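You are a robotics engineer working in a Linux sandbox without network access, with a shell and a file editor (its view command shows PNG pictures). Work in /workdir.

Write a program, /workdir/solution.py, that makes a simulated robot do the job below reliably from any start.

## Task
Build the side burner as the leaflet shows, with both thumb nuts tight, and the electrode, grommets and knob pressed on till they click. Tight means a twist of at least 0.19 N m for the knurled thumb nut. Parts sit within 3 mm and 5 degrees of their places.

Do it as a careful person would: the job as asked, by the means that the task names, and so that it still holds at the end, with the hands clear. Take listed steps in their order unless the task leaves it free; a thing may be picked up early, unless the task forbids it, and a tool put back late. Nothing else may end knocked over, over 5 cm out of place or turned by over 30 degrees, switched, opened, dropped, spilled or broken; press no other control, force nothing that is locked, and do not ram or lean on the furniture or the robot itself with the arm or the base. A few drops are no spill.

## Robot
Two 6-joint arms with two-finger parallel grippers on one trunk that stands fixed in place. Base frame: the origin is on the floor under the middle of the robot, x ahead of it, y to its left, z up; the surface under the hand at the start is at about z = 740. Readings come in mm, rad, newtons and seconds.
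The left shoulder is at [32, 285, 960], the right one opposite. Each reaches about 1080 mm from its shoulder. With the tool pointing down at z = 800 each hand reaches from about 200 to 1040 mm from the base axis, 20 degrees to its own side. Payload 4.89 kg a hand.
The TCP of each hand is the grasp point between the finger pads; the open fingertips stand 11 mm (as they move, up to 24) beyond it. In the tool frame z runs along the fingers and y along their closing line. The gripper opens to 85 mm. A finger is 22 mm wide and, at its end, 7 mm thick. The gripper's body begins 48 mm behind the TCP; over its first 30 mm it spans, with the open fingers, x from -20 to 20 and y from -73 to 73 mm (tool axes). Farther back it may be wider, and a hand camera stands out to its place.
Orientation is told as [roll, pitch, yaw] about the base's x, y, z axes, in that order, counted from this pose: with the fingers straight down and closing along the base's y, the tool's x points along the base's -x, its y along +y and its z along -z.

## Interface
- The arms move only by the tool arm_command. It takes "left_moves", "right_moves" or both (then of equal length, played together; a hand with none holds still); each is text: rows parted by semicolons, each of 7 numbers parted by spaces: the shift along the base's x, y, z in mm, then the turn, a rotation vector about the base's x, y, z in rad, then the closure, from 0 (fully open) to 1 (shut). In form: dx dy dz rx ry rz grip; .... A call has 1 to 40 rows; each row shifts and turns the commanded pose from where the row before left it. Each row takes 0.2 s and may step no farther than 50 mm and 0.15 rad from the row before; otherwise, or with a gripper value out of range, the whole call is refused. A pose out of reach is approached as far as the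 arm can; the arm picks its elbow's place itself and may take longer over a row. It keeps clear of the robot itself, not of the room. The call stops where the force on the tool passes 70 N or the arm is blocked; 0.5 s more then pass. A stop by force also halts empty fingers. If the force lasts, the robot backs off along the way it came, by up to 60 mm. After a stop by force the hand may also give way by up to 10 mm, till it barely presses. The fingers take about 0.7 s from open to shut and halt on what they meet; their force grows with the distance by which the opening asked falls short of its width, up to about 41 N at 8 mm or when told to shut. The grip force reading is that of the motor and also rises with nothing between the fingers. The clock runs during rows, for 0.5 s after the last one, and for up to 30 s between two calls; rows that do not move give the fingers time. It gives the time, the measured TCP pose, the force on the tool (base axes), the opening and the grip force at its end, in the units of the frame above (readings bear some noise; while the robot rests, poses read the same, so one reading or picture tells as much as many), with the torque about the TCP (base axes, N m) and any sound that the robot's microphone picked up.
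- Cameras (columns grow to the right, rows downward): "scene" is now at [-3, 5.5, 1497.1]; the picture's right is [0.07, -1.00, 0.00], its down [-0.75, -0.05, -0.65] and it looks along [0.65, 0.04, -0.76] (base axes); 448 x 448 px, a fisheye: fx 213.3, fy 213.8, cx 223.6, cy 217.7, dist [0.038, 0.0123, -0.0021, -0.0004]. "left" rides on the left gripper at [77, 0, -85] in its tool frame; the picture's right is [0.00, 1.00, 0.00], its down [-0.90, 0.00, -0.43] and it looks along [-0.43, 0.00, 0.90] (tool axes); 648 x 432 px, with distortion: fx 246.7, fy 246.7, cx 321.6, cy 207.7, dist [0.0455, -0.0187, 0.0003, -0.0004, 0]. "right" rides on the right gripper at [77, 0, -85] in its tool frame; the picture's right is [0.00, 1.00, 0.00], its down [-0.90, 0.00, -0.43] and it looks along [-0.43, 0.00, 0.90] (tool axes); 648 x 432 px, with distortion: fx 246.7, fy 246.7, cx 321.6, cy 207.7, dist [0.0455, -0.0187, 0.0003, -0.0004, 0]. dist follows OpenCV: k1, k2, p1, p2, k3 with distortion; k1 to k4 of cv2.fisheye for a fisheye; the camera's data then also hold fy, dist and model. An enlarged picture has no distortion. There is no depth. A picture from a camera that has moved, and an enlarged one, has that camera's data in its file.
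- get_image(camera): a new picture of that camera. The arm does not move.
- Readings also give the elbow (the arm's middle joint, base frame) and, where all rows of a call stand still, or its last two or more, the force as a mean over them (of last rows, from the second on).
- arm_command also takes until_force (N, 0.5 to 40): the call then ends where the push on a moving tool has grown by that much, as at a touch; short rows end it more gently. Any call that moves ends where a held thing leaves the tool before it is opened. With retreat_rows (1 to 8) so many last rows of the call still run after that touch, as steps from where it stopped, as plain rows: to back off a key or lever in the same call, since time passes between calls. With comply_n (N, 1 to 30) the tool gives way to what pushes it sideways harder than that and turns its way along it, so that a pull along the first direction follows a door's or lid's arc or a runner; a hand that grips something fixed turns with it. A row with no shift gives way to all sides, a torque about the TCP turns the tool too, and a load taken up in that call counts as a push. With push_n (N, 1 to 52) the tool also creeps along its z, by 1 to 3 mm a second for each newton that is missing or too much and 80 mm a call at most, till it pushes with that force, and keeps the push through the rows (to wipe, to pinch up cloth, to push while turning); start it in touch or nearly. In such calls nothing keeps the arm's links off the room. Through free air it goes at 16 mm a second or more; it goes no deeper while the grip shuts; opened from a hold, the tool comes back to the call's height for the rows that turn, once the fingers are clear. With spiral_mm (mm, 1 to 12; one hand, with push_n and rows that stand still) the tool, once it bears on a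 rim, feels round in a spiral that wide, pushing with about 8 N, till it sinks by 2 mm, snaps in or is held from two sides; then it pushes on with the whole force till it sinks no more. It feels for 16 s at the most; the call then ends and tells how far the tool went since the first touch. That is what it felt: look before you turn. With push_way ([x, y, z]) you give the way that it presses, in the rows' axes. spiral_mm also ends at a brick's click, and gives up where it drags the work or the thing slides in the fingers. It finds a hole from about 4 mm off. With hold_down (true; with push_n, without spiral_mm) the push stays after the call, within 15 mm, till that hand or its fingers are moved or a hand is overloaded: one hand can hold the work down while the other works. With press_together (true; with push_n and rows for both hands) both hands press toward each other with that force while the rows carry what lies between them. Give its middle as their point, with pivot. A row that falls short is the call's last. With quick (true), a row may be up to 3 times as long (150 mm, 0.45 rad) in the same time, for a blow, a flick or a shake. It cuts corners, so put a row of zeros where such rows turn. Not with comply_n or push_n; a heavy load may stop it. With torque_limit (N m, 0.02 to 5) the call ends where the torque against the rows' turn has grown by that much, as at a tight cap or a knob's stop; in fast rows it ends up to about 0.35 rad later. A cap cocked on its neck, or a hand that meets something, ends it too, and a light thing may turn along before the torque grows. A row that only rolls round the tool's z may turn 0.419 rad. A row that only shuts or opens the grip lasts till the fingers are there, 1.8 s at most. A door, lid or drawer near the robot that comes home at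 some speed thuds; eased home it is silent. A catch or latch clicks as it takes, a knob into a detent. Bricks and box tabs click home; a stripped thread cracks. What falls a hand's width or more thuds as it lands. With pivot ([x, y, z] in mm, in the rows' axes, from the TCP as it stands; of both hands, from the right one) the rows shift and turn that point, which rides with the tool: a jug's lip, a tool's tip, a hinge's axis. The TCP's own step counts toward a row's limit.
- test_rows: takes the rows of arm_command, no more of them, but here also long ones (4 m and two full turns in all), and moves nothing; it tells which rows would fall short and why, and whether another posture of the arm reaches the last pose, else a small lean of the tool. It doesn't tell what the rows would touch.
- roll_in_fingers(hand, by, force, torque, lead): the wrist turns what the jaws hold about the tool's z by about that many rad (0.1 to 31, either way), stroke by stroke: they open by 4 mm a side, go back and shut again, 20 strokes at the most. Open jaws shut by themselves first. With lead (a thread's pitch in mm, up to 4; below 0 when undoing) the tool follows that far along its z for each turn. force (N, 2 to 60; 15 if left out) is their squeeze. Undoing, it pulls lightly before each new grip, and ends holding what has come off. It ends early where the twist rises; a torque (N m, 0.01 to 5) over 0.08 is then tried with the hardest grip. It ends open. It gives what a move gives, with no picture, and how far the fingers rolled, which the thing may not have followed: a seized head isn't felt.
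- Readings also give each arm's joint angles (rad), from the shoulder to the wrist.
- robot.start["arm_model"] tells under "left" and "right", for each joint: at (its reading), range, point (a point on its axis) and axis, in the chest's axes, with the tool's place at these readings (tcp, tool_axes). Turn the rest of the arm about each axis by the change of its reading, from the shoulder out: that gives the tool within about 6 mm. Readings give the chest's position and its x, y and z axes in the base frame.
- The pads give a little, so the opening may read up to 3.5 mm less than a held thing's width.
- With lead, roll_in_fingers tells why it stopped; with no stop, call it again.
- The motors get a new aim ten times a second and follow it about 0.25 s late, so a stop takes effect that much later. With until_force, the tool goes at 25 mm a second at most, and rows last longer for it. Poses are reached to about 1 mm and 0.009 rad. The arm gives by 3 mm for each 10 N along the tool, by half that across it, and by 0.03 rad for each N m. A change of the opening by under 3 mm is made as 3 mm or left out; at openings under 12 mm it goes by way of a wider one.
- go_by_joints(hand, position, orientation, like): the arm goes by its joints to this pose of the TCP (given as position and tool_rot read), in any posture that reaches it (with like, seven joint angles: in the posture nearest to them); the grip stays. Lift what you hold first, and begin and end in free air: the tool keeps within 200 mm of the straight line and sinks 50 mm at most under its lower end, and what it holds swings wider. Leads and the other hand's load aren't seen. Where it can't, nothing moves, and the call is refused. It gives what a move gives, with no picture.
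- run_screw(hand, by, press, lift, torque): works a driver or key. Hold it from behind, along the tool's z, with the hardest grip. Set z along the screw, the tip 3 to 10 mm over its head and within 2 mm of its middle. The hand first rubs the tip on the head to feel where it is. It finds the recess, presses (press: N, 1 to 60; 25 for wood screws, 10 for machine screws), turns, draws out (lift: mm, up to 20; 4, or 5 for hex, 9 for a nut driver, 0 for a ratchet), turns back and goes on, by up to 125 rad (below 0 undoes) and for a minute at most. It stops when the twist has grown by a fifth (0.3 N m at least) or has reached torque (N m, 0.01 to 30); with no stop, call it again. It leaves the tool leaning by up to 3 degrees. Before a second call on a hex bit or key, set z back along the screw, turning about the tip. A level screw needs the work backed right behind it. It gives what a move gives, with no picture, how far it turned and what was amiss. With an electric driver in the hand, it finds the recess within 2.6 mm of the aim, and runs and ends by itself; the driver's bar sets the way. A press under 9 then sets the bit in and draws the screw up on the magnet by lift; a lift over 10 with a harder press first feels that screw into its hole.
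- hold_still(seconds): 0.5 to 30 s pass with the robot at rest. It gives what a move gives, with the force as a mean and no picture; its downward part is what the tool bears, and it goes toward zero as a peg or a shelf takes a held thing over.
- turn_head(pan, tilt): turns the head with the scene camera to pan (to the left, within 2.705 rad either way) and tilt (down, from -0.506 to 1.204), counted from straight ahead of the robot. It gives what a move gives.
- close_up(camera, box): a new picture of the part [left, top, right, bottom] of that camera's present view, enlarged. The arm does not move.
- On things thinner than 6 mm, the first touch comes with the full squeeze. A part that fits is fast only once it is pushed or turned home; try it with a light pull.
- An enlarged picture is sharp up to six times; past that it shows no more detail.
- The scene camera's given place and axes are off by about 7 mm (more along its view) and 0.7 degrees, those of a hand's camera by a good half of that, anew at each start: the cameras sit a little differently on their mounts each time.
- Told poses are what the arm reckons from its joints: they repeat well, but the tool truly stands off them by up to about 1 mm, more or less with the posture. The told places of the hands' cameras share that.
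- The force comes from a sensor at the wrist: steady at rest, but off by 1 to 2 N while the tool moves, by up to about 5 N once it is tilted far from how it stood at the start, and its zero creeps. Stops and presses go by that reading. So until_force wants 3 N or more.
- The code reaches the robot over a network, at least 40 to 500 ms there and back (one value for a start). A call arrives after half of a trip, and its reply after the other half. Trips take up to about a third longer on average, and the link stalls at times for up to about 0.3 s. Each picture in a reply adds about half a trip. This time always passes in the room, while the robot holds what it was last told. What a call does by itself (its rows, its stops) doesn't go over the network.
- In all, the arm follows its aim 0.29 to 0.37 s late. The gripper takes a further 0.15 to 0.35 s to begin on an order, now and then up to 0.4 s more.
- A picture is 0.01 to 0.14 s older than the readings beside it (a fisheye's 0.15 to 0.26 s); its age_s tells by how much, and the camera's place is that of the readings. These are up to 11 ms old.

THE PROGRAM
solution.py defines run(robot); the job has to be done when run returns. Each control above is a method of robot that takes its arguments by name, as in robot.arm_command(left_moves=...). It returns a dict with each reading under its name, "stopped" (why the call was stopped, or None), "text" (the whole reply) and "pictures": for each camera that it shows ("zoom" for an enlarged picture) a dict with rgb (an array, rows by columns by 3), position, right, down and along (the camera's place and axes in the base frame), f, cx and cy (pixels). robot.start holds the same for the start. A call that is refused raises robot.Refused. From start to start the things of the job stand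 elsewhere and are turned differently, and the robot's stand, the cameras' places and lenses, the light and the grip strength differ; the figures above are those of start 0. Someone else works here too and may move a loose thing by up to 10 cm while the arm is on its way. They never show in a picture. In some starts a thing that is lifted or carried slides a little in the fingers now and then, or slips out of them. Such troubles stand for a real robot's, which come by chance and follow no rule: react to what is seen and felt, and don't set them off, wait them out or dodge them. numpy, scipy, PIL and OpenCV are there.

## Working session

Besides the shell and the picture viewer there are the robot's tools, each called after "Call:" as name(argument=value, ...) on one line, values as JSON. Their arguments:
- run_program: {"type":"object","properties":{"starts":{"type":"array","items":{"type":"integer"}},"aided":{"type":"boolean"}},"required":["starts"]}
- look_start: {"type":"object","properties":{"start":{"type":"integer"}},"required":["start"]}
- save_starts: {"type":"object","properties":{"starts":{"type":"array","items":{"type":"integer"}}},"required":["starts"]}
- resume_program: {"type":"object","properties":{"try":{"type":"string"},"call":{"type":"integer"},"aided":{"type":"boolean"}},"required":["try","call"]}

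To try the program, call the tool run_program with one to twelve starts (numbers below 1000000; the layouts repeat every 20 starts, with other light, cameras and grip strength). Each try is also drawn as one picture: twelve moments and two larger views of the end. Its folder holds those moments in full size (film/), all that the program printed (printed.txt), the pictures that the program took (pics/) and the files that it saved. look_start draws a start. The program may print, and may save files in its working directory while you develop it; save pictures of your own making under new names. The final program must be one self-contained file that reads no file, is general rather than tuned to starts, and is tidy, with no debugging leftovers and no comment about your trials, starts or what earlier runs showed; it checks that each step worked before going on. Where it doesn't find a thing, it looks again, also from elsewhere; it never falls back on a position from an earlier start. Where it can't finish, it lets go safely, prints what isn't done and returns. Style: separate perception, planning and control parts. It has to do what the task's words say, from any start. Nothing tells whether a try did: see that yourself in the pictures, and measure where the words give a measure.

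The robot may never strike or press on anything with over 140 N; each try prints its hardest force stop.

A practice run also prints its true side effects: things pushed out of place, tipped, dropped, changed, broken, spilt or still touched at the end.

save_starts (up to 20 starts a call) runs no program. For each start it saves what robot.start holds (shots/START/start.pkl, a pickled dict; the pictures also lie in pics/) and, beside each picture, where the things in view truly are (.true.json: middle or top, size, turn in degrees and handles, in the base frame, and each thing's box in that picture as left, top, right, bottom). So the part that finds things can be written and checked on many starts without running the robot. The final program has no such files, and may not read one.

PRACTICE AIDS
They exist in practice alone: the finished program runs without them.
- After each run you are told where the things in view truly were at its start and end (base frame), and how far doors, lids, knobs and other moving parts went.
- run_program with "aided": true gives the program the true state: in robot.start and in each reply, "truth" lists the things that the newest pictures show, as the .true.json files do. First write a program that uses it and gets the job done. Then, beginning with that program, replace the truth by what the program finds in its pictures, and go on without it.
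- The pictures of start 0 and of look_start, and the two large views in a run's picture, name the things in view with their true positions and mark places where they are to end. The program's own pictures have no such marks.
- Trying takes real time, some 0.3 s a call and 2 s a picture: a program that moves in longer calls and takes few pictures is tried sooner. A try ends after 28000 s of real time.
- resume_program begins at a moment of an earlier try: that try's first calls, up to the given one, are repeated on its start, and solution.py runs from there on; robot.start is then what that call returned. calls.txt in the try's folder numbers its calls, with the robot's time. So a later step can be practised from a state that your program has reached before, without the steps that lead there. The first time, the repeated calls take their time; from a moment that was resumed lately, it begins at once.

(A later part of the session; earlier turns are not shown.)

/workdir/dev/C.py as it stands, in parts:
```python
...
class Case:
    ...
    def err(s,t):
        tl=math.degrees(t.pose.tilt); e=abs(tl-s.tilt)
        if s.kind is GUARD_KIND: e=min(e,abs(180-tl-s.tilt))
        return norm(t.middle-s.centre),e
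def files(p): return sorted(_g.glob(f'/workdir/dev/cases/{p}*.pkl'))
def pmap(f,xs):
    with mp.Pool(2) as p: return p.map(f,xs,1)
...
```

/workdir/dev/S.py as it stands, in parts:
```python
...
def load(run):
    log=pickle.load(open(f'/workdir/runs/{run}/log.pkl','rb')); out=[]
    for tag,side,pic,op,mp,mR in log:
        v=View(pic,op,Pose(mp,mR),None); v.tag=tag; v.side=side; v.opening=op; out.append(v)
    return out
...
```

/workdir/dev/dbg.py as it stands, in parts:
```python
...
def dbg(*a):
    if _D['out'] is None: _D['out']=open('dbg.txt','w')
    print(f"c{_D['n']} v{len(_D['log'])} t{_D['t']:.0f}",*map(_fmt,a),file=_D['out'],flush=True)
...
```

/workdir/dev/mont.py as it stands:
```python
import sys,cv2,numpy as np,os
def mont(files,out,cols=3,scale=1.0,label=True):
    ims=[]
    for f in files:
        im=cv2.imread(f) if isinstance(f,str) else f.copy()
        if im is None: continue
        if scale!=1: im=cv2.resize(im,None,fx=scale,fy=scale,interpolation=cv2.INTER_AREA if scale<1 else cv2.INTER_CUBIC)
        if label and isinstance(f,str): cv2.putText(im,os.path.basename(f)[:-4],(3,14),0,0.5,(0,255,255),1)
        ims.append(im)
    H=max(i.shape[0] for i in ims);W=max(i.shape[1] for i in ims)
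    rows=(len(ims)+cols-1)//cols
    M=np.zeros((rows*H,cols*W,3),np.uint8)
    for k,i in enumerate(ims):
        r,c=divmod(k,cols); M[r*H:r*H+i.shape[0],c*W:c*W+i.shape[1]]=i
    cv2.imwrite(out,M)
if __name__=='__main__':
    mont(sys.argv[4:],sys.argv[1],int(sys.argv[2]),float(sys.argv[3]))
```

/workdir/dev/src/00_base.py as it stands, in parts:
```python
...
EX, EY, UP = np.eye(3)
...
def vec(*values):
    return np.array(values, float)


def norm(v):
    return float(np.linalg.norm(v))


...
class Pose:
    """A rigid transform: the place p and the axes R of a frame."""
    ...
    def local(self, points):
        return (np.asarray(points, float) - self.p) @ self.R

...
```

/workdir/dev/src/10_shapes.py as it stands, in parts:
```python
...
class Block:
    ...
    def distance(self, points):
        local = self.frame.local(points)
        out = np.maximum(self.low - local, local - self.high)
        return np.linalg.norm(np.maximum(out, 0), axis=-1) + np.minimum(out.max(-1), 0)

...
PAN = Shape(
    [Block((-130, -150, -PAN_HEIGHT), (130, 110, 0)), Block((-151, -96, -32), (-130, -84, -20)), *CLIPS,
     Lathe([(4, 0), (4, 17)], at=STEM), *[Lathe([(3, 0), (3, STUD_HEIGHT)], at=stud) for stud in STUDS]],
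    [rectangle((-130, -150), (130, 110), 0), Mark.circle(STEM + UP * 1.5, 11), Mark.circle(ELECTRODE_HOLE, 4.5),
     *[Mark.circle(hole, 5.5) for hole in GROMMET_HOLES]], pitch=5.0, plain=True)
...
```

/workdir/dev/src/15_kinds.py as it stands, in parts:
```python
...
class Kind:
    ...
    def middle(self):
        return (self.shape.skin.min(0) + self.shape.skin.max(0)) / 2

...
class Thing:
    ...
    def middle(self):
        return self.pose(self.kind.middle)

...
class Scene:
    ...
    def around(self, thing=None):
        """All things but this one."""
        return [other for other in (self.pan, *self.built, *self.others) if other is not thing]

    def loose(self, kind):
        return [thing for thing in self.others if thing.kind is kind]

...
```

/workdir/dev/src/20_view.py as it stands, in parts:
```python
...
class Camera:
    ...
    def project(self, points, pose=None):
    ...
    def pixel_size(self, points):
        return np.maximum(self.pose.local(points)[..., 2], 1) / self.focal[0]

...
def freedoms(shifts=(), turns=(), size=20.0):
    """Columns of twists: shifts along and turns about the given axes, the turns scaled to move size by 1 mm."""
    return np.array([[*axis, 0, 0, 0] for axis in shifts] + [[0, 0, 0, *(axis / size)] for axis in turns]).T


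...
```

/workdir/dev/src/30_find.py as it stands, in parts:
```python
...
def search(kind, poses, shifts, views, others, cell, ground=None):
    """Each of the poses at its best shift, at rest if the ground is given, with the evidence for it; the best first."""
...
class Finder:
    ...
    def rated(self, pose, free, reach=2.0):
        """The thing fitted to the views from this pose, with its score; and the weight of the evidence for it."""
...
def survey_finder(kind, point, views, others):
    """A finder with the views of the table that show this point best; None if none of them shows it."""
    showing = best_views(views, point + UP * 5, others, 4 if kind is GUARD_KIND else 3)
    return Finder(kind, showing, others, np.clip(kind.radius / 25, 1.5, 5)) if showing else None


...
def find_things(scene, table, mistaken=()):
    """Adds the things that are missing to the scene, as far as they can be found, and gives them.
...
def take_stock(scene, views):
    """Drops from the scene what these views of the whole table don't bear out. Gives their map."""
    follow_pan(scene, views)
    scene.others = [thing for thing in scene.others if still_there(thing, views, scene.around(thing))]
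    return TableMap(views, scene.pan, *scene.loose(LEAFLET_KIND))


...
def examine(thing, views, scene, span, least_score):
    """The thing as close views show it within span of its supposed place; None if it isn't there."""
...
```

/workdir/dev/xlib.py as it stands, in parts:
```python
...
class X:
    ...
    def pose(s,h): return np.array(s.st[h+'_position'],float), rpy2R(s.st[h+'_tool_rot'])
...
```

```bash
cd /workdir/dev && python mkcases.py 030 && cat > y5.py <<'EOF'
from C import *
import S
c=Case('drop_030-818_681'); sc=c.scene; V=c.survey; log=[]
sc.lost=Thing(c.kind,Pose(vec(*c.d['at'])-c.kind.middle))
S.dbg2=lambda *a:print(*map(S._fmt,a)) if 'pan' not in a[0] and a[1]=='wind guard' and a[4]>0.15 else None
t0=time.time(); tb=take_stock(sc,V); print([t.middle.round() for t in sc.loose(c.kind)]); base=list(sc.others); new=find_things(sc,tb); print(time.time()-t0)
sc.others=base
th=Thing(c.kind,Pose(c.centre-c.kind.middle)); sc.others.append(th); r=examine(th,c.close[:2],sc,10,0.1); sc.others.remove(th); print(r.middle,r.score,r.pose.R)
fd=survey_finder(c.kind,r.middle,V,sc.around()); t,w=fd.rated(r.pose,freedoms((EX,EY))); print('at truth',t.score,w)
ims=[]
for v in fd.views[:4]+c.close[:2]:
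    q=int(max(30,1.8*c.kind.radius/float(v.pixel_size(r.middle)))); im=cv2.copyMakeBorder(v.rgb[...,::-1],900,900,900,900,0); u,w=(v.project(r.middle)+900).astype(int)
    ims.append(cv2.resize(im[w-q:w+q,u-q:u+q],(330,330),interpolation=cv2.INTER_CUBIC))
cv2.imwrite('/workdir/pics/m.png',np.vstack([np.hstack(ims[:3]),np.hstack(ims[3:6])]))
EOF
python y5.py
```

```text
[array([ 748., -436.,  768.])]
    wind guard [647.6 -89.8 873.4] 1.06 0.41
    wind guard [647.3 -88.6 872.6] 1.03 0.41
    wind guard [648.2 -88.5 868.8] 1.09 0.36
    wind guard [652.2 -89.9 814.6] 0.07 0.22
    wind guard [648.8 -78.5 862.9] 0.94 0.19
97.27369403839111
[ 797.641 -270.5    791.019] 0.9264236765062308 [[ 0.96  -0.007 -0.279]
 [-0.279 -0.028 -0.96 ]
 [-0.001  1.    -0.029]]
at truth 0.5219740653223381 630.3027527295187
```

View /workdir/pics/m.png

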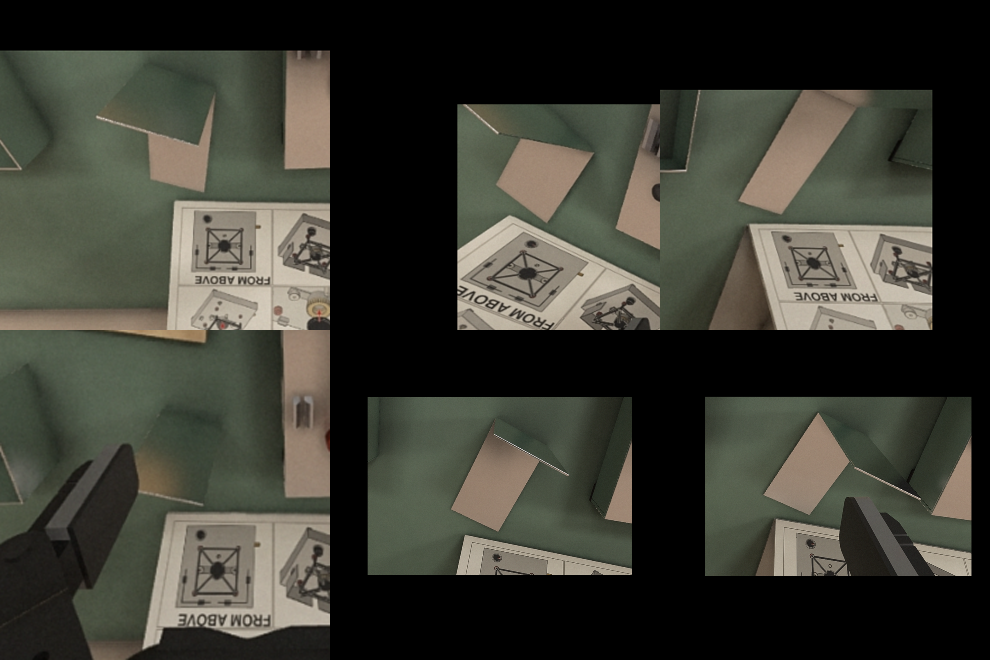

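```bash
cd /workdir/dev && cat > y6.py <<'EOF'
from v1 import *
def one(f):
    d=pickle.load(open(f,'rb'))
    if d['kind'] not in('wind guard','pan support','burner base'): return None
    c=Case(f); sc=c.scene
    if not c.close: return None
    sc.others=[t for t in sc.others if t in c.others and not(t.kind is c.kind and c.kind.count==1)]
    th=Thing(c.kind,Pose(c.centre-c.kind.middle)); sc.others.append(th); r=examine(th,c.close[:2],sc,10,0.0)
    return f"{c.tag} d{norm((c.centre-d['at'])[:2]):.0f} from z{d['at'][2]:.0f} "+(f"s{r.score:.2f} e{c.err(r)[0]:.0f} pan{PAN.solids[0].distance(sc.pan.pose.local(r.middle)*(1,1,0)):.0f}" if r else 'NONE')
if __name__=='__main__':
    R=[r for r in pmap(one,files('drop')) if r]
    print(*sorted(R,key=lambda r:r.split()[1]),sep='\n')
EOF
timeout 575 python y6.py
```

```text
022-203_107 base z781 T24 d88 from z836 s0.93 e2 pan49
022-204_107 base z751 T0 d74 from z835 s1.09 e1 pan120
022-207_107 base z751 T0 d54 from z835 s1.07 e2 pan143
024-405_110 base z751 T0 d2 from z751 s1.12 e2 pan373
024-409_111 base z751 T0 d5 from z781 s0.93 e1 pan119
024-411_111 base z751 T0 d1 from z782 s0.93 e1 pan112
024-413_115 base z807 T9 d133 from z781 s1.12 e1 pan0
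027-700_111 base z811 T4 d25 from z836 s0.97 e2 pan0
027-701_111 base z751 T0 d1 from z835 s1.04 e1 pan126
022-200_1330 guar z792 T25 d100 from z896 s1.07 e2 pan41
022-202_1031 guar z767 T0 d5 from z798 s1.53 e2 pan339
022-203_1429 guar z767 T0 d97 from z897 s1.29 e2 pan211
022-204_1065 guar z767 T0 d3 from z798 s1.41 e3 pan84
022-207_1282 guar z767 T0 d30 from z896 s1.50 e2 pan190
022-210_1147 guar z817 T0 d19 from z852 s0.93 e2 pan0
022-214_1015 guar z767 T0 d104 from z897 s1.17 e1 pan199
022-214_1084 guar z767 T0 d13 from z867 s1.44 e2 pan409
024-405_791 guar z767 T0 d4 from z766 s1.38 e2 pan239
024-413_641 guar z767 T0 d12 from z798 s1.53 e2 pan260
024-418_641 guar z767 T0 d16 from z798 s1.45 e1 pan117
024-418_714 guar z767 T0 d12 from z797 s1.31 e1 pan275
027-700_519 guar z767 T0 d18 from z867 s1.52 e1 pan198
027-716_741 guar z767 T0 d5 from z852 s1.09 e1 pan207
030-808_581 guar z767 T0 d63 from z927 s1.36 e1 pan245
030-809_582 guar z767 T0 d113 from z896 s1.39 e3 pan85
030-809_655 guar z767 T0 d7 from z888 s1.21 e2 pan313
030-811_733 guar z767 T0 d18 from z873 s1.19 e1 pan247
030-811_807 guar z767 T0 d39 from z896 s1.54 e1 pan78
030-818_681 guar z791 T90 d136 from z897 s0.93 e2 pan97
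022-200_1261 supp z767 T0 d82 from z852 s1.03 e1 pan105
022-202_945 supp z767 T0 d5 from z851 s1.05 e1 pan171
022-203_1342 supp z767 T0 d91 from z851 s0.90 e1 pan98
022-207_901 supp z792 T21 d122 from z852 s1.09 e1 pan5
022-210_927 supp z767 T0 d76 from z851 s0.98 e2 pan160
022-212_1239 supp z822 T0 d2 from z856 s1.05 e2 pan0
022-214_945 supp z767 T0 d0 from z852 s1.13 e1 pan122
024-411_703 supp z791 T21 d192 from z794 s0.33 e9 pan16
027-701_530 supp z772 T3 d69 from z852 s1.03 e3 pan84
027-707_584 supp z767 T0 d4 from z797 s1.14 e1 pan134
027-716_665 supp z767 T0 d10 from z894 s1.16 e2 pan164
027-717_884 supp z767 T0 d3 from z798 s0.99 e3 pan118
030-804_449 supp z796 T18 d126 from z872 s1.05 e3 pan0
030-811_659 supp z767 T0 d1 from z798 s1.16 e1 pan203
```

```bash
cd /workdir/dev && python - <<'EOF'
import glob,re,collections,numpy as np
G=collections.defaultdict(list);B=collections.defaultdict(list)
for d in sorted(glob.glob('/workdir/runs/02[4-9]*')+glob.glob('/workdir/runs/030*')):
    for l in open(d+'/dbg.txt'):
        m=re.search(r'studied [lr] (.*?) \[.* tilt (\S+) yaw \S+ s (\S+)(?: TRUE \[(.*?)\])?',l)
        if m:
            e=np.linalg.norm([float(x) for x in m[4].split()]) if m[4] else 0
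            (G if e<6 else B)[m[1]].append((float(m[3]),d[14:].replace('start','')+l.split()[0],float(m[2])))
for k in G:
    print(k,len(G[k]),sorted(G[k])[:4],'\n    BAD',len(B[k]),sorted(B[k])[::-1][:4])
EOF
```

```text
burner base 60 [(0.889, '024_411c105', 0.0), (0.897, '024_411c115', 0.0), (0.913, '024_411c59', 0.0), (0.954, '024_413c59', 0.0)] 
    BAD 0 []
thumb nut 193 [(0.541, '027_701c194', 90.0), (0.569, '024_409c148', 90.0), (0.59, '024_409c212', 90.0), (0.614, '024_405c132', 0.0)] 
    BAD 1 [(0.283, '030_813c81', 134.6)]
wind guard 110 [(0.381, '025_501c304', 1.1), (0.395, '025_501c308', 0.0), (0.913, '026_606c337', 1.2), (0.931, '024_411c1122', 1.5)] 
    BAD 22 [(0.656, '030_818c690', 49.2), (0.613, '030_818c828', 92.8), (0.592, '030_818c726', 87.3), (0.532, '030_818c940', 66.7)]
electrode 108 [(0.215, '025_511c247', 0.0), (0.217, '025_511c259', 0.0), (0.309, '025_511c263', 0.1), (0.345, '025_511c251', 0.0)] 
    BAD 0 []
grommet 322 [(0.851, '024_405c383', 0.0), (0.854, '024_405c307', 90.0), (0.891, '024_411c491', 0.0), (0.899, '024_411c279', 0.0)] 
    BAD 4 [(0.928, '027_707c648', 180.0), (0.925, '027_707c668', 180.0), (0.906, '024_411c913', 180.0), (0.668, '024_411c895', 180.0)]
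flame ring 65 [(0.869, '029_703c459', 0.0), (0.879, '024_411c560', 0.0), (0.89, '024_411c515', 0.0), (0.892, '027_700c415', 0.0)] 
    BAD 0 []
burner cap 60 [(0.955, '027_702c745', 0.0), (0.994, '030_811c586', 0.0), (1.006, '027_700c432', 0.0), (1.011, '024_411c626', 0.0)] 
    BAD 0 []
pan support 55 [(0.889, '024_411c1058', 0.0), (0.902, '024_411c773', 20.5), (0.905, '024_411c899', 20.6), (0.917, '024_411c777', 20.6)] 
    BAD 0 []
knob 69 [(0.426, '024_411c1374', 90.0), (0.442, '024_411c1332', 90.0), (0.444, '024_411c1272', 90.0), (0.457, '024_411c1286', 90.0)] 
    BAD 0 []
```

```bash
cd /workdir/dev && W=175 ./rg 025_start501 298 325 'TROUBLE|studied|transfer|built' | cut -c1-175; ls cases | grep 025-501 | head -3; W=175 ./rg 030_start813 72 130 'TROUBLE|studied|transfer|built|scene' | cut -c1-175;  W=175 ./rg 030_start818 488 512 '.' | cut -c1-175
```

```text
c300 v111 studied wind guard NONE at [702.7 -307.3 767.5] TRUE None yaw 179.7
c304 v113 studied r wind guard [669.7 -336.8 769] moved [-33 -29.6 1.5] tilt 1.1 yaw -0.1 s 0.3
c308 v115 studied r wind guard [702.1 -337.8 767.5] moved [32.4 -1 -1.5] tilt 0 yaw 89.5 s 0.3
c308 v115 == transfer wind guard right cost 9.4 grasp [752 -362.8 796.7] (1.5 [0 0 0]) put [754.3 -161.4 846.9] (1.4 [0 0 0]) seat
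c312 v116 TROUBLE the fingers didn't get the wind guard
c318 v118 studied r wind guard [733 -362.5 767.5] moved [31.4 -26.5 0] tilt 0 yaw -175.1 s 1.3
c318 v118 == transfer wind guard right cost 5.0 grasp [781.1 -336.2 796.7] (-1.4 [0 0 0]) put [723.7 -183.8 846.9] (3.0 [0 0 0]) seat
c72 v33 built l base [652.7 -87.9 800.7] moved [0 0 0] tilt 0 yaw 177.8 s 1 TRUE [0.3 -1.1 0.3] 0 -2 (790 812)
c77 v35 studied nut NONE at [1071.5 -271.3 752.1] TRUE ((725 -333 752) 56 159) yaw 1.6
c81 v37 studied r nut [1030.9 -280.3 861.5] moved [-40.6 -9 109.4] tilt 134.6 yaw 3.8 s 0.2 TRUE [-305.9 -52.7 -109.5] 56 159 (735 769)
c85 v39 studied nut NONE at [1030.9 -280.3 861.5] TRUE ((725 -333 752) 56 159) yaw 3.8
c85 v39 TROUBLE the nut isn't where it was seen
c123 v57 studied r nut [724.8 -334.4 752.3] moved [0.5 -0.0 4.8] tilt 55.2 yaw 4.1 s 0.8 TRUE [0.2 1.4 -0.3] 56 159 (735 769)
c123 v57 scene leaf[970 -36 872]T0.0s0.8 boar[659 -412 753]T0.0s1.5 supp[723 134 768]T0.0s0.9 guar[811 -334 768]T0.0s0.9 guar[867 -500 768]T0.0s0.7 ring[574 276 749]T0.0s1.0 c
c127 v59 studied r nut [724.8 -334.2 752] moved [-0.0 0.2 -0.3] tilt 55.2 yaw 4.1 s 0.9 TRUE [0.2 1.2 0.0] 56 159 (735 769)
c127 v59 == transfer nut right cost 15.9 grasp [730.8 -333.8 771.3] (-3.0 [0.0 -0.0 0]) put [507.6 140 763.5] (3.1 [-0 -1.1 0]) table
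c489 v184 studied l pan support [765.7 231.9 767.5] moved [0.2 -0.6 0] tilt 0 yaw 87.6 s 1.0 TRUE [-2.7 -0.9 -0.5] 0 88 (740 795)
c489 v184 == transfer pan support left cost 3.7 grasp [744 255.4 807.9] (-0.8 [0 0 0]) put [646.8 -43.8 862.3] (-0.7 [0 0 0]) seat
c491 v185     confirm [-0.8 0.4 0] 0.5 0.8
c493 v185 gripped l d [-0.9 0.2 -0.4] r [-0.0 0.0 -0.0] F [-0.6 -0.3 3.4] w 6 g [43.1]
c496 v186     held ([0.1 -0.1 -1] [0 0] 0.4) ([-1.1 0.0 -2.3] [0.0 0] 0.5)
c496 v186 held l pan support [669.1 -66.8 852.3] moved [-0.2 -0.0 1] tilt 0.4 yaw 90.9 s 1 TRUE [-1.1 -0.2 -1.3] 0 91 (823 879)
c498 v188     pan [0.3 -0.3 0] -0.0 0.4 [0.3 0.0 0] 0.4
c498 v188 INJECT pop
c499 v188    ~ arm_ until_force=5 stopped in row 11 (left hand): FORCE
c499 v188 touched l d [-0.5 0.7 5.9] r [-0.0 0.0 -0] F [0.2 -0.7 -4.1] w 6 g [43.4]
c501 v188 pushed l d [-0.2 0.3 5.4] r [-0.0 0.0 -0] F [-0.2 -0.1 -4.3] w 6 g [43.4]
c502 v188    ~ arm_ push_n=10 spiral_mm=3.5 the left went: [-1.1, 0.4, -1.2] | stopped in row 5 (left hand): SANK; the commanded pose is now the measured one
c502 v188 spiral l d [-1.4 0.8 0.3] r [-0.0 -0.0 0.0] F [0.8 -0.7 -0.8] w 6 g [43.2]
c503 v188 eased l d [-1.5 0.9 0.4] r [-0.0 -0.0 0.0] F [-0.1 -1.1 -4] w 6 g [43.6]
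c503 v188 TROUBLE a push fit has come loose
c506 v189     held ([0.2 -0.0 0.0] [0 0] 0.5) ([1.2 0.0 0.4] [-0.0 0] 0.6)
c506 v189 held l pan support [764.4 232.4 793.5] moved [-0.2 0.3 1] tilt 2.3 yaw 87.7 s 1 TRUE [-1.4 -1.4 -1.5] 1 88 (762 821)
c507 v189    ~ arm_ until_force=5 stopped in row 8 (left hand): FORCE
c507 v189 set down l d [-0.4 -0.0 4.9] r [-0.0 -0.0 -0.0] F [-0.3 -0.5 -4.1] w 6 g [43.4]
```

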